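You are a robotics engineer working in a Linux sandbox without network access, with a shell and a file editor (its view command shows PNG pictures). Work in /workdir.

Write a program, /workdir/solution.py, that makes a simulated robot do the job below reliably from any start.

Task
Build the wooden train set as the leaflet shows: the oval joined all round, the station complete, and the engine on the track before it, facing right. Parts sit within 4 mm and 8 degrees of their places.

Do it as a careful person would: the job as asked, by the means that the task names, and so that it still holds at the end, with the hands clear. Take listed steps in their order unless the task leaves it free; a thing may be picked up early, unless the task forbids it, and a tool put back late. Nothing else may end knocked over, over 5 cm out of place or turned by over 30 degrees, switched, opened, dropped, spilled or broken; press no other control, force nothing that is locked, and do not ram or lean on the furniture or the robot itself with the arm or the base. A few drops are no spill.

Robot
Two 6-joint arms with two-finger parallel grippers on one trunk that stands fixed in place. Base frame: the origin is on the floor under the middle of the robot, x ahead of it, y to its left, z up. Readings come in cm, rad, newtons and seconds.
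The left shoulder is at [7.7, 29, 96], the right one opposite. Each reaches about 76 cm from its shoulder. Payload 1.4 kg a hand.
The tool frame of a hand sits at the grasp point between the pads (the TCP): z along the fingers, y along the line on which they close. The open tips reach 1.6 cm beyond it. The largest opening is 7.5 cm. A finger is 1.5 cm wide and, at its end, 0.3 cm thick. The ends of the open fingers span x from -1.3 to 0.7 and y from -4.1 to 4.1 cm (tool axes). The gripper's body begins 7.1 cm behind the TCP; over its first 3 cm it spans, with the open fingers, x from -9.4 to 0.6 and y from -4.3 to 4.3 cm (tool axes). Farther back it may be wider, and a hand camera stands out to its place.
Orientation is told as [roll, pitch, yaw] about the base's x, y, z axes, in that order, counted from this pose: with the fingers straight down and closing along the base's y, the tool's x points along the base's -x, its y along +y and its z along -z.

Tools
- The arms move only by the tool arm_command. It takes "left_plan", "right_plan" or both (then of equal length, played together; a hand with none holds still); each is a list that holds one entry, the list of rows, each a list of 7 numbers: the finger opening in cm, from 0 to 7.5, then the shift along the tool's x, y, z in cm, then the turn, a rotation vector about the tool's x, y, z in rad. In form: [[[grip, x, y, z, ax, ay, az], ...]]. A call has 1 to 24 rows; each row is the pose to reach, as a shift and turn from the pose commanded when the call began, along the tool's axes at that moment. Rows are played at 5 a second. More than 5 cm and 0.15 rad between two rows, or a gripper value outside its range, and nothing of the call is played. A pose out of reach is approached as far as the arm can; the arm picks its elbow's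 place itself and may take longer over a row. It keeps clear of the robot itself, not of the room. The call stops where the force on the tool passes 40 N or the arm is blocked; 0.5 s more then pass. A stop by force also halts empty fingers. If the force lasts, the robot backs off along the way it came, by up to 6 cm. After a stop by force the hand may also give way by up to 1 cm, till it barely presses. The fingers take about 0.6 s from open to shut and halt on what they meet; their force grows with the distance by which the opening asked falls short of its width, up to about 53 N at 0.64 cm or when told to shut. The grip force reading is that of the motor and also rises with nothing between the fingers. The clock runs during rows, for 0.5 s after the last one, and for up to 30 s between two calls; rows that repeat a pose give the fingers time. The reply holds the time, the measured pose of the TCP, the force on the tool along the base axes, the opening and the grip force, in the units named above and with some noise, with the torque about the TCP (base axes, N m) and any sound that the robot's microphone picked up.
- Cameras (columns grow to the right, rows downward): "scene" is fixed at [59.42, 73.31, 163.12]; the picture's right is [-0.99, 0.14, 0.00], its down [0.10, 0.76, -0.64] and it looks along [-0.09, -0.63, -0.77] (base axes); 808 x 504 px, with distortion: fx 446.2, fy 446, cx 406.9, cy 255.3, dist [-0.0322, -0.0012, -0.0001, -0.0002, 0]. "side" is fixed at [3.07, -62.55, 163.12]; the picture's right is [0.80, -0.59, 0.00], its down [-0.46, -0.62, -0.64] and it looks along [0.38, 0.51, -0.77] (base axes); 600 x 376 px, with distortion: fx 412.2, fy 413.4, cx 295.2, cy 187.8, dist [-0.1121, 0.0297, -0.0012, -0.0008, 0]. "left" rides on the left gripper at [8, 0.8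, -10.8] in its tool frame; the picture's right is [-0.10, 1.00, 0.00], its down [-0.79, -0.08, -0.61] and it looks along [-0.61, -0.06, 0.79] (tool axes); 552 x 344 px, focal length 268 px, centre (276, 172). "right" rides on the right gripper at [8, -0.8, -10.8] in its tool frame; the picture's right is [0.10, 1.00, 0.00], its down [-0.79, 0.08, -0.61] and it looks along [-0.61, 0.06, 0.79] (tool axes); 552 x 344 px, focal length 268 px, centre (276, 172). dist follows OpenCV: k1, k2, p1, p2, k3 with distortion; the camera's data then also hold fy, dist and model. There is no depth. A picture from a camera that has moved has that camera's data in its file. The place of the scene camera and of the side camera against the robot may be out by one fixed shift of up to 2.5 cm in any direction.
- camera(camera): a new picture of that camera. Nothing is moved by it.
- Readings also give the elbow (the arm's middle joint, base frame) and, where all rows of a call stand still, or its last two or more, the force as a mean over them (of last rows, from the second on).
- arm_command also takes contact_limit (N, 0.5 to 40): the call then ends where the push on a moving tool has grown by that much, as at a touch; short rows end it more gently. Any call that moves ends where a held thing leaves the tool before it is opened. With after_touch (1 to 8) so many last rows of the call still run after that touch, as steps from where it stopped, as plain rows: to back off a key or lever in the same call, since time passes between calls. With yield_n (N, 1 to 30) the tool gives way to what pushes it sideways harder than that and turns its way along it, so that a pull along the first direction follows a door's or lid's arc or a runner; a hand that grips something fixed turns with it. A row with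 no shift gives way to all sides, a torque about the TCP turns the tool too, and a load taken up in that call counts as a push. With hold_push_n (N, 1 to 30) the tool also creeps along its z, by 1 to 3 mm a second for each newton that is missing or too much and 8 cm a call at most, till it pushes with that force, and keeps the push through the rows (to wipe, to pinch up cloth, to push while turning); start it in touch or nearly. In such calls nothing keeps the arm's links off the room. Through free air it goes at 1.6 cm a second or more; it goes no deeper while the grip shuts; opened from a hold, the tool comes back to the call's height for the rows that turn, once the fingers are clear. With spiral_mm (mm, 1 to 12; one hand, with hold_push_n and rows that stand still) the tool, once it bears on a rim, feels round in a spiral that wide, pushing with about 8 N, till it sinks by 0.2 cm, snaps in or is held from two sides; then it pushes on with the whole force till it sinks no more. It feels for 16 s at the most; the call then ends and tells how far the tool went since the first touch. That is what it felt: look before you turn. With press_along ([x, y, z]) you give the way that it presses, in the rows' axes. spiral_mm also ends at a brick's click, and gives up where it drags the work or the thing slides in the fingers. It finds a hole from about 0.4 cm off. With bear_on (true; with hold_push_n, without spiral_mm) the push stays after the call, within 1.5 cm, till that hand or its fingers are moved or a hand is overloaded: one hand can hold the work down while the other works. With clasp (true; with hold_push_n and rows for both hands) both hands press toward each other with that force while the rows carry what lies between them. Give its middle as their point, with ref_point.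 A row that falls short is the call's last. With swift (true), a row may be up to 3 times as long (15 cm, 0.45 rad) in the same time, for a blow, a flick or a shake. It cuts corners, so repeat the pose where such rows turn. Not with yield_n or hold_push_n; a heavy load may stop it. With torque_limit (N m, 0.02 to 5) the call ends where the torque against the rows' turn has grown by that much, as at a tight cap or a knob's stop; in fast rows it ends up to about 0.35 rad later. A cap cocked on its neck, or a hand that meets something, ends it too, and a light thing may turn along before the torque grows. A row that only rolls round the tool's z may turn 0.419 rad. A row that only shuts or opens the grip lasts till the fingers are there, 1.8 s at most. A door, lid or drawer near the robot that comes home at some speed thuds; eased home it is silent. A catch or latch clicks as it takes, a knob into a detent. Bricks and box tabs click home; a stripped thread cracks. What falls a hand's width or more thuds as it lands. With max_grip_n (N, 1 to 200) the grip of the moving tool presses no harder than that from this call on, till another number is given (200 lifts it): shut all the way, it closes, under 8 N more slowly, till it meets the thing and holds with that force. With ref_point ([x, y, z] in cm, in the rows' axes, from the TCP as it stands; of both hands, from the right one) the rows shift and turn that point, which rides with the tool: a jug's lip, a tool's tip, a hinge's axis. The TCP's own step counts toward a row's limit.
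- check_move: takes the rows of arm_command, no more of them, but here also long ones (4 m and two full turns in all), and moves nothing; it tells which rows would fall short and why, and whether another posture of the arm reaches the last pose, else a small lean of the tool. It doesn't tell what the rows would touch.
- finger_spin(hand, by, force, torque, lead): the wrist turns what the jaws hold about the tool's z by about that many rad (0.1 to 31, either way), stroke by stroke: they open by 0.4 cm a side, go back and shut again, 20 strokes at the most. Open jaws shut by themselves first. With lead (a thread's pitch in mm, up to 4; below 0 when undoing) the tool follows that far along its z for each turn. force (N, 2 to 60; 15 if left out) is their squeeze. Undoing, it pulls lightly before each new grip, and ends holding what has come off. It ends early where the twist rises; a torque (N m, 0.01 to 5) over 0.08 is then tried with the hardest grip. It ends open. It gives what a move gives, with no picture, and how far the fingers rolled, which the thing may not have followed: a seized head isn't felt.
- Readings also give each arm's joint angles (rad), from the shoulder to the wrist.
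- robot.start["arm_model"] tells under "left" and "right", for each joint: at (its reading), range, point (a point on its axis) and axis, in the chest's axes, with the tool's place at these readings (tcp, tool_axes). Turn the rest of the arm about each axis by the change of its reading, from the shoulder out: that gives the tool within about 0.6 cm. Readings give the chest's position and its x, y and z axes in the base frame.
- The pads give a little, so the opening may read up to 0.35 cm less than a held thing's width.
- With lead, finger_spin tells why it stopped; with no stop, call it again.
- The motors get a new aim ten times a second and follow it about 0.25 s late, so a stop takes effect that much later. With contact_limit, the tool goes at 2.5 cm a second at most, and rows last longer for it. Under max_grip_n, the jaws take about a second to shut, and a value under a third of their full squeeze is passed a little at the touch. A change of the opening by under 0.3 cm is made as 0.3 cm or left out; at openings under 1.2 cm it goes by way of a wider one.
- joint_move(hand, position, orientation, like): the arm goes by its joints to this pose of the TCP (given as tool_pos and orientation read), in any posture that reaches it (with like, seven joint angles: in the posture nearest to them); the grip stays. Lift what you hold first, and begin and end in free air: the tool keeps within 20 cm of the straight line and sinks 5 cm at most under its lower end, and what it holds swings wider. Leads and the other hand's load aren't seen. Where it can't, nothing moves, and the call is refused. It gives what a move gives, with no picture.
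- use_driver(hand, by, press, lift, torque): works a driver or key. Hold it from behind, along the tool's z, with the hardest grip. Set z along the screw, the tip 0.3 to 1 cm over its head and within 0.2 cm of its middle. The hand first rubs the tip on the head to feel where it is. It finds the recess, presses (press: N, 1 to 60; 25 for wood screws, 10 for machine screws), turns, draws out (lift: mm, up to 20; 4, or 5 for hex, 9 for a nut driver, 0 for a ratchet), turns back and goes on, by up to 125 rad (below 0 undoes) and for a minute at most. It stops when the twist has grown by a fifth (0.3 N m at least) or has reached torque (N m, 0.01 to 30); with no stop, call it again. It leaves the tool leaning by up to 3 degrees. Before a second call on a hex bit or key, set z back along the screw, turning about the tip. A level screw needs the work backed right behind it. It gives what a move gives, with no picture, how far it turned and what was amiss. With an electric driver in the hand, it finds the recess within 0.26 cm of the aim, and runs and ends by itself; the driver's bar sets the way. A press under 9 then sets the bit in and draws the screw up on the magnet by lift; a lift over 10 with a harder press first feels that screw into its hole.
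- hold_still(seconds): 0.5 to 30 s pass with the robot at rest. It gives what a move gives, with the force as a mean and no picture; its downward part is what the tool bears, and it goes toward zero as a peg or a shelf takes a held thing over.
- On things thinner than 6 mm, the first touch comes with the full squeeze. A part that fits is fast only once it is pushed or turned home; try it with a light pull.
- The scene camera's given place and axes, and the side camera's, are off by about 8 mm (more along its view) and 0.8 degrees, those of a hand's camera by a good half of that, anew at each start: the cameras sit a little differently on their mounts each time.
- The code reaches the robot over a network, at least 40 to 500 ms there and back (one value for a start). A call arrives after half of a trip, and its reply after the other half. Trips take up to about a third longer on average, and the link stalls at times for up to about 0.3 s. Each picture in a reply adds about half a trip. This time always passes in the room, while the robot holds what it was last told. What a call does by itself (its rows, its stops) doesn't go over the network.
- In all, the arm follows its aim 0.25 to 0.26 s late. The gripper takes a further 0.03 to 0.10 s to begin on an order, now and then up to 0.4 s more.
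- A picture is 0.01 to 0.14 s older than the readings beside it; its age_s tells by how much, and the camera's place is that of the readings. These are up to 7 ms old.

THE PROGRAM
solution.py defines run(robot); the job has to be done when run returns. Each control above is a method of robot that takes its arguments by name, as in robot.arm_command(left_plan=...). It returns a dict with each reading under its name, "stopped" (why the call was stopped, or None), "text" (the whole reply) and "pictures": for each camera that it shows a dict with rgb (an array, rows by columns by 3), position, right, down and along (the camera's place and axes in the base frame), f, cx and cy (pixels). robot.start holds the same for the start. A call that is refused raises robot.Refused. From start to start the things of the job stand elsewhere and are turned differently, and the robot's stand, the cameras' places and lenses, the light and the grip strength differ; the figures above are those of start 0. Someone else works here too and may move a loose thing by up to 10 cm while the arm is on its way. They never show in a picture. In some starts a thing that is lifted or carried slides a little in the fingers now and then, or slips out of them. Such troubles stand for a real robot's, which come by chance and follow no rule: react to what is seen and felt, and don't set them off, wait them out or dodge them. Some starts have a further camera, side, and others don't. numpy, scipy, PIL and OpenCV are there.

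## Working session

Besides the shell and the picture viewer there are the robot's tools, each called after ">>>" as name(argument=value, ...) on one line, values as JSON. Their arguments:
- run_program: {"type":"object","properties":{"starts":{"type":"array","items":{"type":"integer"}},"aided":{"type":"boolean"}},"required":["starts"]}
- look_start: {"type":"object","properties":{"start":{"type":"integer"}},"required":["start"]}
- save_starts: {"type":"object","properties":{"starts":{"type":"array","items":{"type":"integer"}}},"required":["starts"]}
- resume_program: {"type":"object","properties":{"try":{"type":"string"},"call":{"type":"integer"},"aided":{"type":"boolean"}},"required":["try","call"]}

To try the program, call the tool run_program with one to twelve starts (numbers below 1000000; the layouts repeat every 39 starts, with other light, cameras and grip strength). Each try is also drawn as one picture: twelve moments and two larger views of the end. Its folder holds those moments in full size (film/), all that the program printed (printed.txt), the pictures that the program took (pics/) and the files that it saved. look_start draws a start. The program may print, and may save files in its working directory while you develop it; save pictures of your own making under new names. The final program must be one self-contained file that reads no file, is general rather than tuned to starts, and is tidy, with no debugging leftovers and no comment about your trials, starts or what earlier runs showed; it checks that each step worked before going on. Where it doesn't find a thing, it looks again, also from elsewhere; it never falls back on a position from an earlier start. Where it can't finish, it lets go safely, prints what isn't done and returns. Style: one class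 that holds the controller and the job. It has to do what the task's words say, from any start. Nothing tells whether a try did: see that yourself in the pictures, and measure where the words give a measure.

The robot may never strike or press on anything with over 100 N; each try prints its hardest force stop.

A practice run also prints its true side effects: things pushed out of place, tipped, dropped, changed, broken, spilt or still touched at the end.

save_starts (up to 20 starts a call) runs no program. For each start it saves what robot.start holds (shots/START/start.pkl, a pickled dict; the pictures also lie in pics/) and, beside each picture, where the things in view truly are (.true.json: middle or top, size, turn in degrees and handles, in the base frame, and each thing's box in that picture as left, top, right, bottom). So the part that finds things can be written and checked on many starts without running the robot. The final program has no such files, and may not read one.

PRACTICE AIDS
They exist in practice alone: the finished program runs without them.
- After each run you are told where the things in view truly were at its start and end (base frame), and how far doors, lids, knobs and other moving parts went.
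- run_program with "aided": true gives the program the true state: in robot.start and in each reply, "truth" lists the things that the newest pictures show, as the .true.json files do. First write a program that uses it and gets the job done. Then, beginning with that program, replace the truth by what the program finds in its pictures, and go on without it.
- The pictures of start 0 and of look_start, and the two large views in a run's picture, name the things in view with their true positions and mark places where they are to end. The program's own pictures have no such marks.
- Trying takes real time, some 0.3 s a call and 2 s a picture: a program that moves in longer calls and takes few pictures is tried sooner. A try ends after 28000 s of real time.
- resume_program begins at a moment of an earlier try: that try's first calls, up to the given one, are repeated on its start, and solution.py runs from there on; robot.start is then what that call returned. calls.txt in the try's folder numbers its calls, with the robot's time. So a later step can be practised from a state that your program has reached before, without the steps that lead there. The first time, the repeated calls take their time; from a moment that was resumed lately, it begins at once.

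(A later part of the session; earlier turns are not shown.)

```bash
cd /workdir; sed -n 1,400p src/60_work.py
```

```text
    def inspect(self, point, facing=(0, 0, 1)):
        """Has the better placed free hand look at a point that faces some way. It does so from a
        new side each time."""
        best = Record(cost=np.inf)
        for arm in [arm for arm in self.arms if not arm.held]:
            x, y, z, yaw, tilt = self.random.uniform((-32, -28, 12, -1.7, -0.2),
                                                     (12, 28, 20, 1.7, 0.7), (1500, 5)).T
            x, y = x + point[0], y + point[1]
            tools = (shift(x, y, z) @ turn(2, yaw + np.arctan2(y - arm.side * SHOULDER[1], x))
                     @ turn(1, -tilt) @ DOWN)
            cameras = tools @ inverse(self.tool(arm)) @ self.camera(arm)
            local = carry(inverse(cameras), [point])[:, 0]
            pixels = arm.view.focal * local[:, :2] / np.maximum(local[:, 2:], 1) + arm.view.centre
            hidden = grow(np.pad(arm.view.hidden[1:-1, 1:-1], 1, constant_values=True), 45)
            costs = (2 * np.linalg.norm(local, axis=1) - (cameras[:, :3, 3] - point) @ facing
                     + 0.3 * np.maximum(0, -arm.side * y))
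            joints = self.joints_for(arm, tools)
            able = ((joint_room(joints) > 0.15) & (body_room(arm.side, joints) > 2.4)
                    & ~lookup(hidden, pixels, True))
            able[able] = clearance(widen(self.walls, 3), tools[able], hand_points(arm.width)) > 0
            costs[~able] = np.inf
            if costs.min() < best.cost:
                best = Record(cost=costs.min(), arm=arm, tool=tools[costs.argmin()])
        if best.cost < np.inf:
            self.travel(best.arm, best.tool)
            self.look(best.arm)

    def find_front(self, signal):
        """Looks at the signal from the side till it is plain which faces bear the lamps."""
        for face in range(4):
            if signal.lamps < 0.6 and self.known(signal):
                normal = -(signal.pose @ turn(2, face * PI / 2))[:3, 1]
                self.inspect(carry(signal.pose, [RED_LAMP])[0], 1.6 * normal)
                self.say("lamps", signal.lamps)  # dev

    def missing(self):
        kinds = [part.kind for part in self.parts.values()]
        return [kind for kind, shape in MODELS.items() if kinds.count(kind) < shape.count]

    def search(self):
        """Looks for missing parts: first where one was lost or something showed, then all over."""
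        top = ~grow(~self.top, 10)
        grid = [np.array([x, y, 0.0]) for x in (28, 48, 66) for y in range(-54, 55, 18)]
        visited = self.losses[:-3:-1] * 2
        for point in visited:
            if self.missing():
                self.inspect(point)
        while self.missing():
            explained = widen(self.standing(), 2) > 0
            hints = [hint for hint in self.hints[::-1] if not explained[cells(hint)]]
            points = [point for point in hints + grid if top[cells(point)] and point[0] < 84
                      and all(np.linalg.norm(point - other) > 7 for other in visited)]
            if not points:
                break
            visited.append(points[0])
            self.say("search", self.missing(), points[0])  # dev
            self.inspect(points[0])
        self.hints.clear()
        self.unfound = self.missing()

    # ---------------------------------------------------------------------------- room to move in

    def standing(self, parts=None):
        """A chart of the heights of some parts, or of all that are not in a hand."""
        if parts is None:
            parts = [part for part in self.parts.values() if not self.holder(part)]
        return relief((part.shape, part.pose) for part in parts)

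    def others(self, part):
        return [other for other in self.parts.values() if other is not part]

    def obstacles(self, part):
        """Charts of what to keep off when moving a part, each with the price of not doing so."""
        loose = {other.slot for other in self.loose()}
        movable = with_headroom(
            self.standing([other for other in self.others(part) if other.slot in loose]))
        fixed = self.standing([other for other in self.others(part) if other.slot not in loose])
        fixed = np.maximum(fixed, widen(self.walls, 0.5))
        everything = np.maximum(with_headroom(fixed), movable)
        return [(widen(fixed, 0.25), np.inf), (widen(movable, 0.5), BLOCKED),
                (widen(everything, 0.75), 1.0), (widen(everything, 1.5), 0.4)]

    def tool_costs(self, arm, tools, opening, obstacles, costs):
        """Adds to costs how awkward it is for a hand to come down to each of some poses."""
        costs = costs + np.zeros(tools.shape[:-2])
        for height in (0, 1.5):
            able = np.isfinite(costs)
            joints = self.joints_for(arm, shift(z=height) @ tools[able])
            snags = sum(abs(joints - snag).max(1) < 0.25 for snag in arm.snags)
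            costs[able] += awkwardness(arm.side, joints) + 0.8 * snags
        able = np.isfinite(costs)
        points = carry(tools[able], hand_points(opening))
        under = cells(points)
        for chart, price in obstacles:
            costs[able] += np.where((points[..., 2] < chart[under]).any(-1), price, 0)
        return costs

    def seating_costs(self, arm, shape, poses, obstacles, costs=0.0):
        """The same for each seat of a part and each plain grip. The camera should have a free view
        and look well down, but not straight along a part that stands tall."""
        plain = shape.grasps[0]
        tools = poses[:, None] @ plain.grips
        mouths = poses[:, None, None, :3, 3] + (0, 0, 2.0)
        lines = mouths + np.linspace(0.15, 0.8, 12)[:, None] * (carry(tools, [CAMERA]) - mouths)
        costs = (costs + 2 * (lines[..., 2] < obstacles[0][0][cells(lines)]).any(-1)
                 + 8 * np.maximum(np.arccos(-tools[..., 2, 2].clip(-1, 1)) - 0.4, 0)
                 + 12 * (shape.centre[2] > 2.9) * np.maximum(tools[..., 2, 0], 0))
        return self.tool_costs(arm, tools, plain.opening, obstacles, costs)

    def pick_costs(self, arm, part, way, obstacles):
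        """The cost of each grip of a grasp, on a part where it lies."""
        poses, costs = part.pose @ way.swings, way.costs
        if way.skew:
            costs = costs + sum(np.where(clearance(chart, poses, part.shape.sole) < -0.1, price, 0)
                                for chart, price in obstacles)
            obstacles = obstacles + [(widen(self.standing([part]), 0.25), np.inf)]
        return self.tool_costs(arm, poses @ way.grips, way.opening, obstacles, costs)

    def plan(self, part, goals, obstacles, extra=None):
        """The easiest way to take a part straight to its seat or, given an extra cost for each,
        to one of some spots."""
        shape, best, holder = part.shape, Record(cost=np.inf, part=part), self.holder(part)
        ways = shape.grasps[:1] if extra is None or holder else shape.grasps
        for way, arm in product(ways, [holder] if holder else self.arms):
            if holder:
                grips, costs = (inverse(part.pose) @ self.tool(arm))[None], np.zeros(1)
            else:
                grips, costs = way.grips, self.pick_costs(arm, part, way, obstacles)
            if extra is None and not holder:
                costs = self.seating_costs(arm, shape, goals, obstacles, costs)
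            else:
                costs = costs + (0 if extra is None else extra[:, None])
                costs = self.tool_costs(arm, goals[:, None] @ grips, way.width + 1.4, obstacles,
                                        np.where(costs < best.cost, costs, np.inf))
            goal, grip = np.unravel_index(costs.argmin(), costs.shape)
            if costs[goal, grip] < best.cost:
                best = Record(cost=costs[goal, grip], part=part, arm=arm, goal=goals[goal], way=way,
                              grip=grips[grip], swing=way.swings[grip])
        return best

    def stopovers(self, part, shape, goals, obstacles, aside):
        """Free spots for a part in some shape, and the costs of going on from them to one of some
        poses. A part that is put aside stays clear of the oval."""
        plain = shape.grasps[0]
        x, y, yaw = self.random.uniform((20, -55, -PI), (66, 55, PI), (4000, 3)).T
        if shape is MODELS["signal"]:
            yaw = yaw / 5 - PI / 2
        near = middle(part.shape, part.pose)[:2, None]
        x[:48], y[:48] = near
        x[48:200], y[48:200] = near + self.random.normal(0, 6, (2, 152))
        spots = flat(x, y, yaw) @ shift(*-shape.centre[:2])
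        taken = np.max([widen(self.standing(self.others(part)), 2.25), widen(self.walls, 6),
                        grow(~self.top, 10)], axis=0)
        oval = widen(relief((step.shape, self.site @ step.pose) for step in OVAL), 3.5)
        spots = spots[clearance(taken, spots, shape.sole) >= 0][:400]
        inside = clearance(oval, spots, shape.sole) < 0
        onward = np.full(len(spots), 12.0)
        for arm in self.arms:
            costs = self.seating_costs(arm, shape, goals, obstacles, plain.costs).min(0)
            easy = np.argsort(costs)[:24]
            costs = self.tool_costs(arm, spots[:, None] @ plain.grips[easy], plain.opening,
                                    obstacles, costs[easy])
            onward = np.minimum(onward, costs.min(1))
        ways = np.linalg.norm(spots[:, :3, 3] - part.pose[:3, 3], axis=1)
        return spots, onward + np.where(inside, np.inf if aside else 0.3, 0) + 0.02 * ways

    def plan_stopover(self, part, goals, obstacles, aside):
        """The best way to a free spot. A toppled part is stood up there or, failing that, laid so
        that it can be."""
        spots, extra = self.stopovers(part, MODELS[part.kind], goals, obstacles, aside)
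        if part.shape is not MODELS[part.kind]:
            spots = spots @ inverse(part.shape.upright)
            lying, more = self.stopovers(part, part.shape, spots[-100:], obstacles, aside)
            spots, extra = np.vstack([spots, lying]), np.r_[extra, more + 2]
        return self.plan(part, spots, obstacles, extra)

    def blocker(self, plan, margin=0.5):
        """Another loose part that is in the way of a plan, if there is one."""
        part, way, swung = plan.part, plan.way, plan.part.pose @ plan.swing
        points = [carry(plan.goal @ plan.grip, hand_points(way.width + 1.4))]
        if not plan.arm.held:
            points.append(carry(swung @ plan.grip, hand_points(way.opening)))
            if way.skew:
                points.append(carry(swung, part.shape.sole) + [0, 0, 0.1])
        for other in self.loose():
            chart = widen(with_headroom(self.standing([other])), margin)
            if other is not part and clearance(chart, np.eye(4), np.vstack(points)) < 0:
                return other
        return None

    def check_room(self, plan):
        """Fails if a part has turned up in the way of a plan."""
        blocker = self.blocker(plan, 0.0)
        if blocker:
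            raise RuntimeError(f"the {blocker.kind} is in the way of the {plan.part.kind}")

    def squatters(self, shape, poses, margin):
        """The loose parts that lie within a margin of where a shape is to go."""
        room = widen(relief((shape, pose) for pose in poses), margin) > 0
        return [part for part in self.loose()
                if not self.holder(part) and (room & (self.standing([part]) > 0)).any()]

    def reachable(self, arm, tools):
        """Joint readings for poses of the tool, or as near to them as the arm and the trunk allow.
        High over the table the arm is not stretched full."""
        joints = self.joints_for(arm, shift(np.arange(0, 6, 0.25)[:, None]) @ tools)
        first = np.minimum(body_room(arm.side, joints), BODY_GAP).argmax(0)
        joints = joints[first, np.arange(len(tools))]
        lack = (STIFF_ELBOW - joints[:, 2]).clip(0) * np.interp(tools[:, 2, 3], (5.5, 7.5), (0, 1))
        joints += np.outer(lack, (0, -0.5, 1, -0.5, 0, 0))
        return joints.clip(JOINT_LOW + 0.02, JOINT_HIGH - 0.02)

    def straight_path(self, arm, start, goal):
        twist = twist_to(goal, start)
        count = int(max(np.linalg.norm(twist[3:]) / 2.5, np.linalg.norm(twist[:3]) / 0.12)) + 1
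        return list(self.reachable(arm, np.array(
            [nudge(start, share * twist) for share in np.arange(1, count + 1) / count])))

    def glide(self, arm, tool, pace=1.0):
        self.follow(arm, self.straight_path(arm, self.tool(arm), tool), pace)

    def travel(self, arm, goal):
        """Takes a hand up, over whatever is in the way and down to a pose. A load stays low."""
        if not np.allclose(goal, self.tool(arm, self.lookout(arm, 0))):
            self.park(self.arms[arm is self.arms[0]])
        start, points = self.tool(arm), hand_points(arm.width)
        if arm.held:
            points = np.vstack([points, carry(inverse(start) @ arm.held.pose, arm.held.shape.sole)])
        chart = widen(np.maximum(self.standing() + 1.5, self.walls), 2.0)
        best = Record(cost=np.inf)
        for level, inward in product((3.5, 5.5, 9, 11.5, 15)[0 if arm.held else 2:], (0, 7, 14)):
            ends = [shift(z=max(0, level - carry(tool, points)[:, 2].min())) @ tool
                    for tool in (start, goal)]
            near = [drawn_in(arm.side, tool, inward) for tool in ends]
            way = self.reachable(arm, np.array([ends[0], *near, ends[1]]))
            joints = np.vstack([np.linspace(way[i], way[i + 1], count)
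                                for i, count in enumerate((5, 30, 5))])
            tools = self.base(arm) @ tool_at(arm.side, joints + self.joint_errors(arm, arm.joints))
            hits = (clearance(chart, tools, points) < 0) | (body_room(arm.side, joints) < 0.6)
            cost = hits.sum() + 0.02 * (level + inward)
            if cost < best.cost:
                best = Record(cost=cost, ends=ends, way=list(way[1:] if inward else way[3:]))
        self.say("travel hits", best.cost) if best.cost > 1 else None  # dev
        self.follow(arm, self.straight_path(arm, start, best.ends[0]) + best.way
                    + self.straight_path(arm, best.ends[1], goal))

    def park(self, arm):
        home = self.lookout(arm, 0)
        if abs(arm.joints - home).max() > 0.1:
            self.travel(arm, self.tool(arm, home))

    # ------------------------------------------------------------------------- taking and setting

    def sight(self, arm, part, roughly=False):
        """Looks, and fails unless the picture shows a part. Roughly, its paint will do, as far as
        nothing screens it, since edges are lost in a very flat view. It then counts as doubtful."""
        view = self.look(arm, False)
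        shape, pose = part.shape, part.pose
        if part.seen == self.looks:
            return
        if roughly and self.known(part):
            screens = self.screens(view, shape, pose, part)
            share = 1 if arm.held else in_sight(view, carry(pose, shape.points), screens).mean()
            overlap = match_template(view, shape, pose, view.labels == shape.key, 3)[0]
            if overlap > 0.8 * (share - 0.3):
                part.sightings = 1
                return
        if not arm.held:
            self.forget(part)
        raise RuntimeError(f"the {part.kind} is not where it was expected")

    def confirm(self, part, planned):
        """Fails if a part has turned out to be far from the pose that a plan was made for."""
        turned, moved = np.linalg.norm(twist_to(part.pose, planned).reshape(2, 3), axis=1)
        if not self.known(part) or moved > 2 or turned > 0.3:
            raise RuntimeError(f"the {part.kind} is not where it was expected")

    def holding_at(self, arm, pose):
        """The pose of the tool that brings the part it holds to a pose."""
        return pose @ inverse(arm.held.pose) @ self.tool(arm)

    def pick(self, plan):
        """Closes the fingers on the part of a plan, looking on the way down."""
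        arm, part, shape, planned = plan.arm, plan.part, plan.part.shape, plan.part.pose.copy()
        grip, arm.opening = plan.swing @ plan.grip, plan.way.opening
        top = carry(part.pose, shape.points)[:, 2].max()
        tips = carry(part.pose @ grip, [[0, 0, TIP]])[0, 2]
        self.travel(arm, shift(z=max(SAFE_LEVEL, top + 2.5) - tips) @ part.pose @ grip)
        self.look(arm)
        self.confirm(part, planned)
        self.check_room(plan)
        self.glide(arm, shift(z=top + 0.8 - tips) @ part.pose @ grip)
        self.sight(arm, part, roughly=True)
        self.confirm(part, planned)
        for height, pace in ((top + 0.3 - tips, 1.0), (0.0, 0.15)):
            goal = shift(z=height) @ part.pose @ grip
            for _ in range(3):
                if np.linalg.norm(twist_to(goal, self.tool(arm))[3:]) > 0.17:
                    self.glide(arm, goal, pace)
            off = twist_to(goal, self.tool(arm))
            if abs(off[3:] @ goal[:3, 1]) > 0.35 or np.linalg.norm(off[3:]) > 0.8:
                raise RuntimeError(f"the fingers do not get round the {part.kind}")
        self.note("grip", arm, part, self.tool(arm) @ inverse(grip))  # dev
        self.grip(arm, 0.0)
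        if abs(arm.width - plan.way.width + 0.1) > 0.5:
            raise RuntimeError(f"the fingers did not close on the {part.kind} as they should")
        part.pose = part.pose @ plan.swing
        self.loosen(part, slide=abs(plan.way.skew))
        self.clamp(arm, part, plan.grip)

    def clamp(self, arm, part, grip):
        """Takes in that the fingers have centred a part and turned it square to them."""
        tool = self.tool(arm)
        self.loosen(part, 0.02, 0.1, 0.2, 0.02)
        select = block_diag(tool[:3, [0, 2]].T, tool[:3, 1])
        own = frame_twists(shift(*part.pose[:3, 3]), tool[:3, 3]) @ np.eye(STATES)[part.rows]
        gap = select @ twist_to(tool, part.pose @ grip)
        information = np.linalg.inv(variances(0.015, 0.025, 0.06))
        self.measure(select @ (own - self.tool_twists(arm, tool[:3, 3])), 0, information,
                     information @ gap)
        arm.held, arm.firm, part.resting = part, arm.width, False

    def take(self, plan):
        """Gets the part of a plan into the hand and clear of the table."""
        if not plan.arm.held:
            self.pick(plan)
            self.glide(plan.arm, shift(z=HOVER) @ self.tool(plan.arm), 0.4)
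            self.look(plan.arm, False)
            self.note("lifted", plan.arm, plan.part, self.tool(plan.arm) @ inverse(plan.grip))  # dev

    def release(self, arm, step=None):
        """Leaves the held part on the table or in the seat of a step: opens the fingers a little
        and takes them up."""
        part, arm.held = arm.held, None
        self.grip(arm, min(arm.width + 1.1, FULL_OPENING))
        top = carry(part.pose, part.shape.points)[:, 2].max()
        tips = carry(self.tool(arm), [[0, 0, TIP]])[0, 2]
        if step and step.entry == HOLE_DEPTH and self.occupants[0]:
            station = self.occupants[0]
            part.pose = shift(*(station.pose @ step.pose)[:3, 3]) @ turn(2, yaw_of(part.pose))
            self.remap(part.rows, frame_twists(shift(*station.pose[:3, 3]), part.pose[:3, 3])
                       @ np.eye(STATES)[station.rows])
            self.loosen(part, 0.015, 0.04, 0.03, 0.02)
        else:
            part.pose = shift(z=(step.pose[2, 3] if step else 0) - part.pose[2, 3]) @ part.pose
            self.loosen(part, 0.02, 0.02, 0.08, 0.15)
        part.sightings, part.doubts = 1, 0
        self.losses.append(part.pose[:3, 3])
        self.jostle(part)
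        self.glide(arm, shift(z=top + 1.5 - tips) @ self.tool(arm), 0.4)
        self.take_stock()
        self.look(arm)

    def jostle(self, part):
        """Allows for a part having pushed its neighbours a little."""
        for other in self.others(part):
            if np.linalg.norm(other.pose[:3, 3] - part.pose[:3, 3]) < 20:
                self.loosen(other, 0, 0.003 if other.kind == "station" else 0.006, 0.04)

    def set_down(self, plan):
        """Carries out a plan that ends with its part standing on the table."""
        arm, part, goal = plan.arm, plan.part, plan.goal
        self.take(plan)
        if goal[2, 2] < 0.5:
            goal, part.pose = goal @ part.shape.upright, part.pose @ part.shape.upright
            part.shape = MODELS[part.kind]
        self.travel(arm, self.holding_at(arm, shift(z=2.0) @ goal))
        self.look(arm)
        self.check_room(plan)
        if self.squatters(part.shape, [goal], 0.5):
            raise RuntimeError(f"the spot for the {part.kind} is taken")
        for heights in ([0.7, 0.35, 0.05, -0.2], [-0.2], [-0.2]):
            tools = self.holding_at(arm, shift(z=heights) @ goal)
            self.follow(arm, self.reachable(arm, tools), 0.3)
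            if carry(part.pose, part.shape.sole)[:, 2].min() < 0.1:
                break
        self.note("down", arm, part, goal)  # dev
        self.release(arm)

    def plan_drag(self, part):
        """The easiest way to draw a part along with shut fingers: hooked behind it or, failing
        that, pressed on its top."""
        obstacles, chart, best = self.obstacles(part), self.standing([part]), Record(cost=np.inf)
        tops = carry(part.pose, np.vstack([part.shape.centre, part.shape.grasps[0].sites]))
        tops[:, 2] = chart[cells(tops)]
        ways = np.vstack([length * turn(2, np.arange(24) * PI / 12)[:, :3, 0] for length in DRAGS])
        swept = [shift(*share * ways.T) @ part.pose for share in (0.35, 0.7, 1)]
        crowding = sum(np.where(clearance(other, poses, part.shape.sole) < -0.1, price, 0)
                       for (other, price), poses in product(obstacles, swept))
        obstacles.append((np.full(GRID, 0.7), np.inf))
        for arm in self.arms:
            ease = np.linalg.norm((tops[0] + ways)[:, :2] - (38, 20 * arm.side), axis=1)
            choice = (ease + crowding).argmin()
            way = ways[choice]
            behind = tops[0] - np.outer(np.arange(0, 12, CELL), way / np.linalg.norm(way))
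            hook = behind[(chart[cells(behind)] < tops[0, 2] - 0.5).argmax() + 2] - (0, 0, 0.2)
            spots = self.random.integers(len(tops), size=40000)
            yaw, tilt, roll = self.random.uniform((-PI, 0, -PI), (PI, 1.45, PI), (len(spots), 3)).T
            tools = (shift(*np.vstack([hook, tops[1:]])[spots].T) @ turn(2, yaw)
```

```bash
cd /workdir; sed -n 400,775p src/60_work.py
```

```text
            tools = (shift(*np.vstack([hook, tops[1:]])[spots].T) @ turn(2, yaw)
                     @ shift(0.4 * tilt, 0, 0.3) @ turn(1, -tilt) @ turn(2, roll) @ DOWN
                     @ shift(z=-TIP))
            costs = crowding[choice] + tilt + 3 * (spots > 0)
            for pose in (np.eye(4), shift(*way)):
                costs = self.tool_costs(arm, pose @ tools, 0.0, obstacles, costs)
            if costs.min() < best.cost:
                best = Record(cost=costs.min(), arm=arm, way=way, tool=tools[costs.argmin()])
                best.hook = spots[costs.argmin()] == 0  # dev
        return best

    def drag(self, part):
        """Draws a part that no grip reaches to an easier place."""
        plan, planned = self.plan_drag(part), part.pose.copy()
        self.say("drag", part.kind, plan.cost, plan.cost < 99 and (plan.way, plan.hook))  # dev
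        if plan.cost == np.inf:
            self.forget(part)
            raise RuntimeError(f"the {part.kind} is out of reach")
        arm, touch = plan.arm, inverse(part.pose) @ plan.tool
        self.grip(arm, 0.0)
        self.travel(arm, shift(z=HOVER) @ plan.tool)
        self.sight(arm, part, roughly=True)
        self.confirm(part, planned)
        for height, pace in ((0.8, 1.0), (-0.7, 0.3)):
            self.glide(arm, shift(z=height) @ part.pose @ touch, pace)
        self.glide(arm, shift(*plan.way - (0, 0, 0.7)) @ part.pose @ touch, 0.2)
        self.glide(arm, shift(z=HOVER) @ self.tool(arm), 0.4)
        self.forget(part)
        self.inspect(middle(part.shape, planned) + 0.7 * plan.way)

    def insert(self, arm, step):
        """Steers the held part into the mouth of its seat. Where it lands on the rim, it is lifted
        again and set on anew; after some tries from higher up and all round the seat."""
        part, lead, aside = arm.held, np.zeros(2), np.zeros(2)

        def seat():
            return nearest_alike(part.shape, self.seat(step), part.pose)

        def over(height):
            above = shift(*lead + aside, max(step.entry + height, -0.15))
            return self.holding_at(arm, above @ seat())

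        def lower(*heights):
            tools = np.array([over(height) for height in heights])
            self.follow(arm, self.reachable(arm, tools), 0.2)
            self.jostle(part)

        def below(height):
            self.note("peck", arm, part, seat())  # dev
            return misfit(part.shape, part.pose, seat()).height < height

        self.glide(arm, over(0.6))
        self.sight(arm, part)
        self.note("hover", arm, part, seat())  # dev
        for attempt in range(12):
            aside = (0.07 + 0.008 * attempt) * (attempt > 3) * turn(2, 2.4 * attempt)[:2, 0]
            lower(0.35 if attempt < 3 else 0.6, 0.2, -0.1, -0.4, -0.65)
            self.sight(arm, part, roughly=True)
            if below(max(step.entry - 0.3, step.entry / 2)):
                if step.track:
                    return self.settle(arm, step)
                lower(-0.9, -step.entry - 0.05)
                self.look(arm, False)
                astray = misfit(part.shape, part.pose, seat()).middle > 0.15 + 0.02 * attempt
                if below(0.15 + step.entry / 4) and not (astray and step.kind == "engine"):
                    return None
            if step.entry == HOLE_DEPTH and misfit(part.shape, part.pose, seat()).side < 0.3:
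                self.feel_rim(part)
            lead = np.clip(lead + 0.4 * (aside + (seat() - part.pose)[:2, 3]), -0.35, 0.35)
        raise RuntimeError(f"the {part.kind} does not go into its seat")

    def feel_rim(self, part):
        """Takes in that a dowel stands on the rim of its hole, which tells how deep it is in the
        picture."""
        station, ray = self.occupants[0], part.pose[:3, 3] - self.camera(self.holder(part))[:3, 3]
        if station:
            self.covariance[np.ix_(part.rows[3:], part.rows[3:])] += 0.01 ** 2 * np.outer(ray, ray)
            twists = np.eye(STATES)[part.rows[5:]] - np.eye(STATES)[station.rows[5:]]
            gap = PLATFORM_TOP - 0.05 - (inverse(station.pose) @ part.pose)[2, 3:]
            information = np.linalg.inv(variances(0.08))
            self.measure(twists, 0, information, information @ gap)

    def settle(self, arm, step):
        """Shifts the held piece of track within its joints to just where the leaflet has it."""
        part, lead = arm.held, np.zeros(2)
        for attempt in range(5):
            closing = step is OVAL[-1] and not self.tallies["touch", step.index]
            goal = self.seat(step) if closing else self.site @ step.pose
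            off = misfit(part.shape, part.pose, goal)
            self.note("settle", arm, part, goal)  # dev
            if off.side < 0.08 + 0.015 * attempt and off.height < 0.3:
                break
            lead += 0.5 * (goal - part.pose)[:2, 3] * (attempt > 0)
            self.glide(arm, self.holding_at(arm, shift(*lead, 0.12) @ goal), 0.5)
            self.jostle(part)
            self.sight(arm, part)

    # ---------------------------------------------------------------------------------- the steps

    def choose_site(self):
        """Picks the place for the station, facing the robot, where the oval is easiest to lay."""
        walls = [(widen(self.walls, 1.5), np.inf)]
        others = self.standing([part for part in self.parts.values() if part.kind != "station"])
        sites = [self.edge @ flat(max(4.0, 24 - self.edge[0, 3]) + x, y, -PI / 2)
                 for x in (0, 2) for y in range(-6, 7, 2)]
        costs = np.zeros(len(sites))
        for step in OVAL:
            shape, poses = step.shape, np.array(sites) @ step.pose
            plain = shape.grasps[0]
            tools = poses[:, None] @ plain.grips
            easiest = np.min([self.tool_costs(arm, tools, plain.opening, walls, plain.costs)
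                              for arm in self.arms], (0, 2))
            taken = clearance(widen(others, 1.5), poses, shape.sole) < 0
            costs += np.minimum(easiest, 20) + 0.3 * taken
        self.site = sites[costs.argmin()]
        self.take_stock()

    def take_stock(self):
        """Finds the part that sits in the seat of each step. Once the station stands on its site,
        the site goes with it."""
        for step in STEPS:
            goals, before = [self.site @ step.pose], self.occupants[step.index - 1]
            if step.track and before:
                goals.append(joined(step.kind, before.kind, before.pose))
            reach, twist = SEAT_LIMITS.get(step.kind, (0.6, 0.7))
            self.occupants[step.index] = None
            for part, goal in product(self.parts.values(), goals):
                if part.shape is step.shape and not self.holder(part):
                    off = misfit(part.shape, part.pose, goal)
                    if (off.side < reach and off.yaw < twist and off.tilt < 0.12
                            and off.height < max(0.18, 0.3 * step.entry)):
                        self.occupants[step.index] = part
            if self.occupants[0]:
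                self.site = self.occupants[0].pose

    def loose(self):
        seated = {part.slot for part in self.occupants if part}
        return [part for part in self.parts.values() if part.slot not in seated]

    def seat(self, step):
        """Where the part of a step goes in, by what is known now of the parts that it joins."""
        pose = self.site @ step.pose
        if step.track:
            before, after = (self.occupants[(step.index + way) % len(OVAL)] for way in (-1, 1))
            pose = joined(step.kind, before.kind, before.pose, ENTRY_SLACK) if before else pose
            if after:
                ends = np.array([(pose @ joint_centre(step.kind, sign))[:3, 3] for sign in (-1, 1)])
                socket = after.pose @ joint_centre(after.kind, -1) @ shift(-JOINT_SLACK)
                pose = laid_on(ends, np.array([ends[0], socket[:3, 3]])) @ pose
        elif step.kind == "roof":
            posts = [self.occupants[other.index] for other in STEPS if other.kind == "post"]
            if all(posts):
                tops = np.array([carry(post.pose, [[0, 0, 6.0]])[0] for post in posts])
                pose = laid_on(carry(self.site, np.c_[POST_HOLES, [0, 0]]), tops) @ pose
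        return pose

    def put_aside(self, part, level=0):
        """Takes a loose part out of the way, after whatever is in its own way."""
        goals = np.vstack([alike(step.shape, self.site @ step.pose) for step in STEPS
                           if step.kind == part.kind and not self.occupants[step.index]]
                          or [[self.site]])
        plan = self.plan_stopover(part, goals, self.obstacles(part), part.kind != "station")
        self.say("aside", part.kind, part.pose[:2, 3], plan.cost)  # dev
        if plan.cost == np.inf and not self.holder(part):
            return self.drag(part)
        if plan.cost == np.inf or level > 2:
            raise RuntimeError(f"the {part.kind} cannot be put aside")
        blocker = None if plan.arm.held else self.blocker(plan)
        return self.put_aside(blocker, level + 1) if blocker else self.set_down(plan)

    def choose_plan(self, step, parts):
        """The easiest way for one of some parts into a seat: direct, or by way of a stopover."""
        goals, obstacles = alike(step.shape, self.seat(step)), map(self.obstacles, parts)
        choices = list(zip(parts, obstacles))
        plan = min((self.plan(part, goals, around) for part, around in choices),
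                   key=lambda plan: plan.cost)
        plan.direct = True
        for part, around in choices if plan.cost > 2.5 else ():
            detour = self.plan_stopover(part, goals, around, False)
            if detour.cost + 0.5 * plan.direct < plan.cost:
                plan, detour.direct = detour, False
        return plan

    def work_on(self, step):
        """Does a step, or the next thing that is needed for it."""
        held = [arm.held for arm in self.arms if arm.held]
        if held and held[0].kind != step.kind:
            return self.put_aside(held[0])
        parts = held or [part for part in self.loose() if part.kind == step.kind]
        short = not held and step.kind in self.missing()
        if not parts or short and not self.tallies["search", step.index]:
            self.tallies["search", step.index] = 1
            self.search()
            if not parts and step.kind in self.missing():
                raise RuntimeError(f"the {step.kind} is not to be found")
            return None
        for part in parts:
            if part.shape is not step.shape:
                return self.put_aside(part)
        if step.kind == "signal" and not held:
            self.find_front(parts[0])
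        squatters = self.squatters(step.shape, [self.seat(step)], 1.75 if step.index < 10 else 0)
        squatters.sort(key=lambda part: part.kind == step.kind)
        if squatters and (held or len(squatters) > 1 or squatters[0].kind != step.kind):
            return self.put_aside((held + squatters)[0])
        plan = self.choose_plan(step, squatters or parts)
        self.say("step", step.index, step.kind, plan.part.pose[:2, 3], plan.cost, plan.direct, plan.cost < 99 and plan.way.skew)  # dev
        if plan.cost == np.inf:
            return self.put_aside(plan.part)
        arm, blocker = plan.arm, self.blocker(plan)
        if blocker:
            return self.put_aside(arm.held or blocker)
        if not plan.direct or not step.index:
            return self.set_down(plan)
        self.take(plan)
        self.travel(arm, self.holding_at(arm, shift(z=step.entry + 2.2) @ plan.goal))
        self.look(arm)
        self.check_room(plan)
        if self.occupants[step.index] or self.squatters(step.shape, [self.seat(step)], 0):
            raise RuntimeError(f"the seat of the {step.kind} is taken")
        self.insert(arm, step)
        self.release(arm, step)
        self.note("after", arm, plan.part, nearest_alike(step.shape, self.site @ step.pose, plan.part.pose))  # dev
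        return None

    def stray(self):
        """The step whose piece of track has strayed farthest from its place, if it is too far."""
        worst, chosen = STRAY, None
        for step, part in zip(OVAL[1:], self.occupants[1:]):
            if part and self.tallies["touch", step.index] < 2:
                off = misfit(part.shape, part.pose, self.site @ step.pose)
                way = off.side + 0.05 if step is OVAL[-2] and not self.occupants[9] else off.middle
                if way > worst:
                    worst, chosen = way, step
        return chosen

    def touch_up(self, step):
        """Grips a piece of track where it lies and shifts it back to its place."""
        part = self.occupants[step.index]
        self.tallies["touch", step.index] += 1
        plan = self.plan(part, part.pose[None], self.obstacles(part))
        self.say("touch up", step.index, plan.cost)  # dev
        if plan.cost < BLOCKED:
            self.pick(plan)
            self.sight(plan.arm, part)
            self.settle(plan.arm, step)
            self.release(plan.arm, step)

    def doubtful(self, step):
        """A point that needs a closer look before work goes on: the seat of a step that was done
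        before, a part that was seen just once or not since it was let go, or a loose one that does
        not seem to stand on the table."""
        if step and self.tallies["done", step.index] and self.tallies["doubt", step.index] < 2:
            self.tallies["doubt", step.index] += 1
            return (self.site @ step.pose)[:3, 3]
        afloat = [part.slot for part in self.loose() if not part.resting]
        for part in list(self.parts.values()):
            if (part.sightings < 2 or part.slot in afloat) and part.doubts < 2:
                part.doubts += 1
                return middle(part.shape, part.pose)
            if part.sightings < 2:
                self.forget(part)
        return None

    def review(self):
        """Looks over the whole oval, from both ends and from the front."""
        for x in (-12, 12):
            self.inspect(carry(self.site, [(x, 10, 0)])[0])
        signal = next((part for part in self.occupants if part and part.kind == "signal"), None)
        if signal:
            self.inspect(carry(signal.pose, [RED_LAMP])[0], -1.6 * self.site[:3, 1])

    def advance(self):
        """Does the next thing that is needed. Tells whether all is done and checked."""
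        if self.site is None:
            self.survey()
        self.take_stock()
        step = next((step for step in STEPS if not self.occupants[step.index]), None)
        free = not any(arm.held for arm in self.arms)
        stage = step.index if step else len(STEPS)
        for index in range(stage):
            self.tallies["done", index], self.tallies["doubt", index] = 1, 0
        count, point = len(self.parts), self.doubtful(step) if free else None
        if point is not None:
            self.say("doubt", stage, point)  # dev
            self.inspect(point)
        elif len(self.parts) < count:
            return False
        elif free and set(self.missing()) - set(self.unfound):
            self.search()
        elif free and stage in (len(OVAL), len(STEPS)) and not self.tallies["review", stage]:
            self.tallies["review", stage] = 1
            self.review()
            self.report()  # dev
        elif free and stage >= len(OVAL) - 1 and self.stray():
            self.tallies["review", len(STEPS)] = 0
            self.touch_up(self.stray())
        elif step:
            self.tallies["review", len(STEPS)] = 0
            self.work_on(step)
        elif not free:
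            self.put_aside(next(arm.held for arm in self.arms if arm.held))
        else:
            return True
        return False

    def recover(self):
        """Brings both arms into a known state after something went wrong."""
        for arm in self.arms:
            if not arm.held and arm.opening == 0 and arm.width > 0.5:
                self.grip(arm, min(arm.width + 1.1, FULL_OPENING))
            tips = carry(self.tool(arm), [[0, 0, TIP]])[0, 2]
            if tips > 15 and not arm.held:
                continue
            arm.snags.append(arm.joints)
            place = arm.held and arm.held.pose[:3, 3] * [1, 1, 0]
            self.glide(arm, shift(z=2.0 if arm.held else max(2, 10 - tips)) @ self.tool(arm))
            self.jump(arm, arm.joints)
            if arm.held and arm.width < max(arm.firm - 0.8, 0.5):
                self.say("lost", arm.held.kind, place)  # dev
                self.forget(arm.held)
                arm.held = None
                self.inspect(place)
            else:
                self.look(arm)

    def attempt(self, action, *arguments):
        """Runs an action; tells whether it went through, and what it gave."""
        try:
            return True, action(*arguments)
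        except (RuntimeError, self.robot.Refused) as trouble:
            print("Setback:", trouble)
            return False, None

    def lower_here(self, arm):
        """Sets the held part on whatever is under it."""
        gap = clearance(self.standing(), arm.held.pose, arm.held.shape.points)
        self.glide(arm, shift(z=-gap) @ self.tool(arm), 0.3)
        self.release(arm)

    def wind_up(self):
        """Empties the hands, takes them clear, and tells what is not done."""
        for arm in self.arms:
            if arm.held and not self.attempt(self.put_aside, arm.held)[0]:
                self.attempt(self.recover)
            if arm.held:
                self.attempt(self.lower_here, arm)
        for arm in self.arms:
            if not self.attempt(self.park, arm)[0]:
                self.attempt(self.recover)
        undone = [step.kind for step in STEPS if not self.occupants[step.index]]
        print("Not in place: " + ", ".join(undone) if undone else "The train set is built.")

    def carry_on(self):
        """Works through the leaflet till it is done, or till setbacks come with no progress."""
        setbacks = record = 0
        for _ in range(200):
            self.save()  # dev
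            through, done = self.attempt(self.advance)
            if not through:
                setbacks += 1
                any(self.attempt(self.recover)[0] for _ in range(3))
            if sum(map(bool, self.occupants)) > record:
                setbacks, record = 0, sum(map(bool, self.occupants))
            if done or setbacks > 7:
                break
        self.wind_up()

    def build(self):
        for arm in self.arms:
            self.find_mount(arm)
        self.carry_on()


def run(robot):
    TrainBuilder(robot).build()
```

```bash
cd /workdir; cat src/30_models.py
```

```text
# ---------------------------------------------------------------------------- shapes of the parts

WOOD, BLUE, RED, WHITE, YELLOW, BLACK, LEAF, BARK, CLOTH = range(9)
# For each paint: a mix of red, green and blue, and the least value that this has on the paint, in
# the open and in the shadow of a hand.
PAINT_MIX = np.array([[1, 0, 0], [0, 0, 1], [1, -1, 0], [0.5, -0.85, 0.5], [1, 0, -1],
                      [-0.2, -0.7, -0.1], [-1.7, 1.3, 0], [1.2, -1.2, 0]], np.float32)
PAINT_LEAST = np.array([[95, 90, 15, 0, 40, -125, 10, -12], [43, 40, 2, -2, 12, -125, -12, -12]])
# Mixes for brightness and for the two ways in which a colour can differ from that of the cloth.
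TONES = np.array([[0.25, 0.5, 0.25], [1.5, -1.17, 0], [0, -1.02, 1.5]], np.float32)
CLOTH_COLOUR = np.array([90, 115, 78], np.float32)
SIGHT, HAND_SHADOW, SHADED_WOOD = 58.0, 21.0, 125

TRACK_TOP, HALF_STRAIGHT, RADIUS, HALF_BEND = 1.2, 7.2, 10.0, PI / 8
JOINT_CENTRE, PEG, NECK, SOCKET, SLOT, END_GAP = 1.15, 0.577, 0.32, 0.7, 0.42, 0.02
RAILS = ((-2.0, 1), (-1.6, -1), (-1.0, 1), (1.0, -1), (1.6, 1), (2.0, -1))
PLATFORM_TOP, PLATFORM, LEDGE = 1.8, (9.2, 2.6, 11.6), 6.5
HOLE, HOLE_DEPTH, GROOVE, ROOF_SOCKET = 0.8, 1.3, 0.3, 0.8
POST_HOLES, TREE_HOLES, SIGNAL_HOLE = ((-3, 6), (3, 6)), ((-7.5, 10), (7.5, 10)), (7.5, 4)
RED_LAMP = np.array([0, -0.75, 6.15])
TILTS, ROUND = np.radians([0, 10, 20, -15, 32, -32, 44, -46, 50, 56, 62]), 12
SKEWS = (0.0, -0.3, 0.3, -0.5, 0.5, -0.65, 0.65)


def solid(paint, points):
    """A convex body: its corners and the planes that bound it."""
    hull = ConvexHull(points)
    return Record(paint=paint, points=hull.points[hull.vertices],
                  planes=np.unique(hull.equations.round(5), axis=0))


def block(paint, xs, ys, zs, bevel=0.0):
    corners = np.array(list(product(xs, ys, zs)), float)
    inward = bevel * np.sign(corners.mean(0) - corners)
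    return solid(paint, np.vstack([corners + inward * (1 - axis) for axis in np.eye(3)]))


def lathe(paint, profile, pose=np.eye(4)):
    """A body of revolution about the z axis of a pose, from pairs of radius and height."""
    angles = np.arange(20) * PI / 10
    return solid(paint, carry(pose, [(1.008 * radius * np.cos(a), 1.008 * radius * np.sin(a), z)
                                     for radius, z in profile for a in angles]))


def line(start, end):
    """Samples of an edge that has the face on its left: x, y and the outward normal."""
    start, span = np.array(start, float), np.subtract(end, start)
    length = np.linalg.norm(span)
    count = max(1, round(length / 0.22) - 1)
    points = start + np.outer(np.arange(1, count + 1) / (count + 1), span)
    return np.c_[points, np.tile([span[1] / length, -span[0] / length], (count, 1))]


def arc(centre, radius, first, last):
    angles = np.linspace(first, last, round(abs(last - first) * radius / 0.22) + 1)[1:-1]
    radial = np.c_[np.cos(angles), np.sin(angles)]
    return np.c_[centre + radius * radial, np.sign(last - first) * radial]


def lay(samples, pose, height, paint, worth=1):
    """Edge samples in the plane z = height of a pose: point and outward normal, both in space,
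    the paint of their face, and their worth in telling whether a model fits."""
    return np.c_[carry(pose, np.c_[samples[:, :2], np.full(len(samples), height)]),
                 samples[:, 2:] @ pose[:3, :2].T, np.tile([paint, worth], (len(samples), 1))]


def along_track(kind, distance):
    """The pose on the centre line of a piece of track at a distance from its middle."""
    if kind == "curve":
        return shift(y=RADIUS) @ turn(2, distance / RADIUS) @ shift(y=-RADIUS)
    return shift(distance)


def track_end(kind, sign):
    """The peg end (sign 1) or the socket end (sign -1) of a piece of track."""
    return along_track(kind, sign * (RADIUS * HALF_BEND if kind == "curve" else HALF_STRAIGHT))


def track_edges(kind):
    if kind == "curve":
        rails = [arc((0, RADIUS), RADIUS - y, -PI / 2 - way * HALF_BEND, -PI / 2 + way * HALF_BEND)
                 for y, way in RAILS]
    else:
        rails = [line((-way * HALF_STRAIGHT, y), (way * HALF_STRAIGHT, y)) for y, way in RAILS]
    edges = [lay(np.vstack(rails), np.eye(4), TRACK_TOP, WOOD)]
    for sign, radius, half in ((1, PEG, NECK), (-1, SOCKET, SLOT)):
        spans = ((-2, -1.6), (-1, -half), (half, 1), (1.6, 2))
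        faces = [line(*[(-sign * END_GAP, y) for y in span[::sign]]) for span in spans]
        sides = [line(*[(x, side * half) for x in (0, 0.6)[::-side * sign]]) for side in (-1, 1)]
        head = arc((JOINT_CENTRE, 0), radius, -2.5 * sign, 2.5 * sign)
        edges += [lay(np.vstack(faces + sides), track_end(kind, sign), TRACK_TOP, WOOD),
                  lay(head, track_end(kind, sign), TRACK_TOP, WOOD, len(edges[0]) / 40)]
    return np.vstack(edges)


def track_solids(kind):
    count = 3 if kind == "curve" else 1
    half = RADIUS * HALF_BEND if kind == "curve" else HALF_STRAIGHT
    section = list(product([0], (-2, 2), (0, TRACK_TOP)))
    cuts = carry(along_track(kind, np.linspace(-half, half, 2 * count + 1)), section)
    peg = carry(track_end(kind, 1), [(x, side * y, z) for side in (-1, 1) for z in (0, TRACK_TOP)
                                     for x, y in ((0, NECK), (1.2, PEG), (1.7, 0.2))])
    bodies = [cuts[2 * i:2 * i + 3].reshape(-1, 3) for i in range(count)]
    return [solid(WOOD, points) for points in bodies + [peg]]


def platform_edges():
    half, front, back = PLATFORM
    corners = [(LEDGE, 2), (LEDGE, front), (half, front), (half, back), (-half, back),
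               (-half, front), (-LEDGE, front), (-LEDGE, 2)]
    rims = [arc(hole, HOLE, 2 * PI, 0) for hole in POST_HOLES + TREE_HOLES + (SIGNAL_HOLE,)]
    sides = [line(*pair) for pair in zip(corners, corners[1:])]
    return lay(np.vstack(rims + sides), np.eye(4), PLATFORM_TOP, BLUE)


def dowel(paint, height):
    return lathe(paint, ((0.65, 0), (0.75, 0.1), (0.75, height - 0.1), (0.65, height)))


def engine_solids():
    wheels = [lathe(BLACK, ((1.0, -0.2), (1.0, 0.2)), shift(x, y, 1.0) @ turn(0, PI / 2))
              for x, y in product((-2.1, 2.1), (-1.3, 1.3))]
    boiler = ((1.0, -0.65), (1.15, -0.5), (1.15, 3.25), (1.0, 3.4))
    return wheels + [block(BLACK, (-3.6, 3.6), (-0.9, 0.9), (0.6, 2.1), 0.1),
                     block(RED, (-3.62, -0.87), (-1.4, 1.4), (2.1, 4.7), 0.19),
                     lathe(RED, boiler, shift(z=3.0) @ turn(1, PI / 2)),
                     lathe(BLACK, ((0.49, 4.1), (0.49, 5.22), (0.41, 5.3)), shift(2.3))]


def grasp(width, sites, sides, tilts=TILTS, skew=0.0, extra=0.0, ahead=0.1):
    """A way to hold a part: its grips, which are poses of the tool in the part's frame, and their
    costs. The fingertips stand a little ahead of a site (a pose and its cost), come from one of so
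    many sides, and tilt about the closing line. Fingers that come askew swing the part round as
    they close."""
    choices = list(product(sites, range(sides), tilts))
    grips = [site @ turn(2, 2 * PI * side / sides)
             @ shift(0.3 * np.sin(tilt), 0, 0.45 * abs(np.sin(tilt)))
             @ turn(1, -tilt) @ DOWN @ shift(ahead, 0, -TIP) for (site, _), side, tilt in choices]
    swings = [site @ turn(2, skew) @ inverse(site) for (site, _), _, _ in choices]
    costs = [extra + cost + 2.5 * abs(tilt) for (_, cost), _, tilt in choices]
    return Record(width=width, opening=min(width + 1.4 + 3.5 * abs(skew), FULL_OPENING), skew=skew,
                  grips=np.array(grips), swings=np.array(swings), costs=np.array(costs),
                  sites=np.array([site[:3, 3] for site, _ in sites]))


def flat_grasps(width, sites, sides, tilts=TILTS, ends=()):
    """The plain grasp of a part with flat sides, and spare ones: askew, or at its very ends."""
    return [grasp(width, sites, sides, tilts)] + [
        grasp(width, [*sites, *ends], sides, tilts, skew, 1.5 + 2 * abs(skew)) for skew in SKEWS]


def bar_grasps(kind, width, distances, end):
    sites = [(along_track(kind, distance) @ shift(z=0.2), 0.15 * abs(distance))
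             for distance in distances]
    ends = [(along_track(kind, distance) @ shift(z=0.2), 2.0) for distance in (-end, end)]
    return flat_grasps(width, sites, 2, TILTS[:9], ends)


def model(solids, key, grasps=(), count=1, folds=1, edges=None):
    """A kind of part: its bodies, the paint to look for, its grasps (the first being the one to
    seat it with), how many the set has, in how many turns it looks the same, and the edges of its
    top faces if these are to be fitted instead of its outline."""
    points = np.vstack([body.points for body in solids])
    low, high = points.min(0), points.max(0)
    grid = [np.linspace(low[i], high[i], int((high - low)[i] / 1.3) + 2) for i in (0, 1)]
    return Record(solids=solids, key=key, grasps=grasps, count=count, folds=folds, edges=edges,
                  points=points, centre=(low + high) / 2,
                  sole=np.array(list(product(*grid, [0.0]))))


def middle(shape, pose):
    return carry(pose, [shape.centre])[0]


# The station is held with a fingertip in the hole of each post.
BY_THE_HOLES = grasp(4.35, [(shift(0, 6, PLATFORM_TOP - 0.5) @ turn(2, PI / 2), 0)], 2, TILTS[:4],
                     ahead=-0.05)
MODELS = {
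    "station": model(
        track_solids("straight")
        + [block(BLUE, (-PLATFORM[0], PLATFORM[0]), PLATFORM[1:], (0, PLATFORM_TOP)),
           block(BLUE, (-LEDGE, LEDGE), (2, PLATFORM[1]), (0, PLATFORM_TOP))],
        BLUE, [BY_THE_HOLES], edges=np.vstack([track_edges("straight"), platform_edges()])),
    "curve": model(track_solids("curve"), WOOD, bar_grasps("curve", 4.0, range(-2, 3), 3.0),
                   count=8, edges=track_edges("curve")),
    "straight": model(track_solids("straight"), WOOD,
                      bar_grasps("straight", 4.0, range(-4, 5, 2), 5.8),
                      edges=track_edges("straight")),
    "engine": model(engine_solids(), RED, flat_grasps(2.8, [(shift(-2.2, 0, 2.9), 0)], 2)),
    "roof": model([solid(RED, [(x, side * y, z) for x, side in product((-4.8, 4.8), (-1, 1))
                               for y, z in ((2.1, 0), (2.1, 1.2), (0, 2.6))])],
                  RED, bar_grasps("roof", 4.2, (-2, 0, 2), 3.4), folds=2),
    "signal": model([dowel(YELLOW, 4.1), block(BLACK, (-0.75, 0.75), (-0.75, 0.75), (4, 7), 0.13)],
                    YELLOW, flat_grasps(1.5, [(shift(z=4.8), 0)], 4)),
    "post": model([dowel(WHITE, 6.0)], WHITE, [grasp(1.5, [(shift(z=4.0), 0)], ROUND)], count=2,
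                  folds=ROUND),
    "tree": model([dowel(BARK, 2.7),
                   lathe(LEAF, ((1.38, 2.6), (1.57, 2.83), (1.49, 4.08), (0.29, 6.6)))],
                  LEAF, [grasp(3.15, [(shift(z=2.2), 0)], ROUND)], count=2, folds=ROUND),
}


def toppled(kind, upright, grasps):
    """The model of a part that lies on its side, given the pose of its upright model then."""
    solids = [solid(body.paint, carry(upright, body.points)) for body in MODELS[kind].solids]
    shape = model(solids, MODELS[kind].key, grasps)
    shape.upright = upright
    return shape


def toppled_dowel(kind, height, lean, width, places, spare=()):
    sites = [(shift(x, 0, z), 0) for x, z in places]
    return toppled(kind, shift(z=height) @ turn(1, PI / 2 + lean),
                   [*flat_grasps(width, sites, 2, TILTS[:9]), *spare])


def toppled_engine(side):
    """The engine on one of its sides. It is stood up by its chimney, or just moved by its cab."""
    chimney, cab = shift(4.95, 2.3 * side, 0.6), shift(2.35, -2.1 * side, 1.7) @ turn(2, PI / 2)
    return toppled("engine", shift(z=1.5) @ turn(1, PI / 2) @ turn(2, side * PI / 2),
                   [grasp(1.0, [(chimney @ turn(2, PI), 0)], 1, TILTS[[4, 6, 8, 9, 10]]),
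                    grasp(1.0, [(chimney, 0)], 1, TILTS[[0, 3, 5]]), grasp(4.7, [(cab, 1)], 2)])


BY_THE_TRUNK = grasp(1.5, [(shift(1.0, 0, 1.0) @ turn(2, PI), 2.0)], 1, TILTS[[0, 1, 3, 5]])
TOPPLED = {
    "engine": [toppled_engine(-1), toppled_engine(1)],
    "signal": [toppled_dowel("signal", 0.75, 0, 1.5, ((2.6, 0.2), (5.0, 0.2)))],
    "post": [toppled_dowel("post", 0.75, 0, 1.5, ((2.6, 0.2), (4.4, 0.2)))],
    "tree": [toppled_dowel("tree", 1.75, 0.064, 3.15, ((2.9, 0.6),), [BY_THE_TRUNK])],
}


# ----------------------------------------------------------------------------- shape of the robot

# Sections of a finger from its tip up: z in the tool's frame, x of its back edge, and how far its
# inner and outer faces lie beyond half the opening. All have the same front edge.
FINGER = np.array([(1.5, -0.46, 0, 0.27), (0.9, -1.07, 0, 0.46), (-0.9, -2.67, 0.06, 0.76),
                   (-2.6, -4.42, 0.22, 1.46), (-4.6, -6.2, 0.3, 2.31), (-5.6, -7.2, 0.3, 2.7)])
FINGER_FRONT, CAMERA = 0.52, (8.0, 0.0, -10.8)
TRUNK_SOLID = block(BLACK, *np.transpose(TRUNK) + np.outer((1.8, 1.5, 0.6), (-1, 1)))


def finger_corners(section, opening, side):
    z, back, inner, outer = section
    return [(x, side * (opening / 2 + y), z) for x, y in
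            ((back, inner), (FINGER_FRONT, inner), (FINGER_FRONT, outer), (back, inner + 0.2))]


def finger_solids(opening):
    return [solid(BLACK, finger_corners(low, opening, side) + finger_corners(high, opening, side))
            for side in (-1, 1) for low, high in zip(FINGER, FINGER[1:])]


def palm_solid(opening):
    half = max(4.3, opening / 2 + 2.8)
    return block(BLACK, (-9.4, 1.0), (-half, half), (-8.5, -6.2))


def hand_points(opening):
    """Points all over the lower side of a hand, its camera and its wrist."""
    heights = np.r_[np.arange(TIP, -1, -0.4), np.arange(-1.3, -5.6, -0.8)]
    back, inner, outer = (np.interp(-heights, -FINGER[:, 0], column) for column in FINGER.T[1:])
    fingers = [np.c_[x, side * (opening / 2 + face), heights]
               for side in (-1, 1) for face, count in ((inner, 2), (outer, 5))
               for x in np.linspace(back, FINGER_FRONT, count)]
    half = max(4.3, opening / 2 + 3.0)
    palm = list(product(np.linspace(-9.7, 1, 9), np.linspace(-half, half, 10), [-5.6]))
    camera = CAMERA + np.array(list(product((-1.6, 0, 1.6), (-2.2, 0, 2.2), (-1.6, 1.6))))
    wrist = list(product((-10.5, 2), (-6, 6), (-13, -20, -28)))
    return np.vstack([*fingers, palm, camera, wrist])
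```

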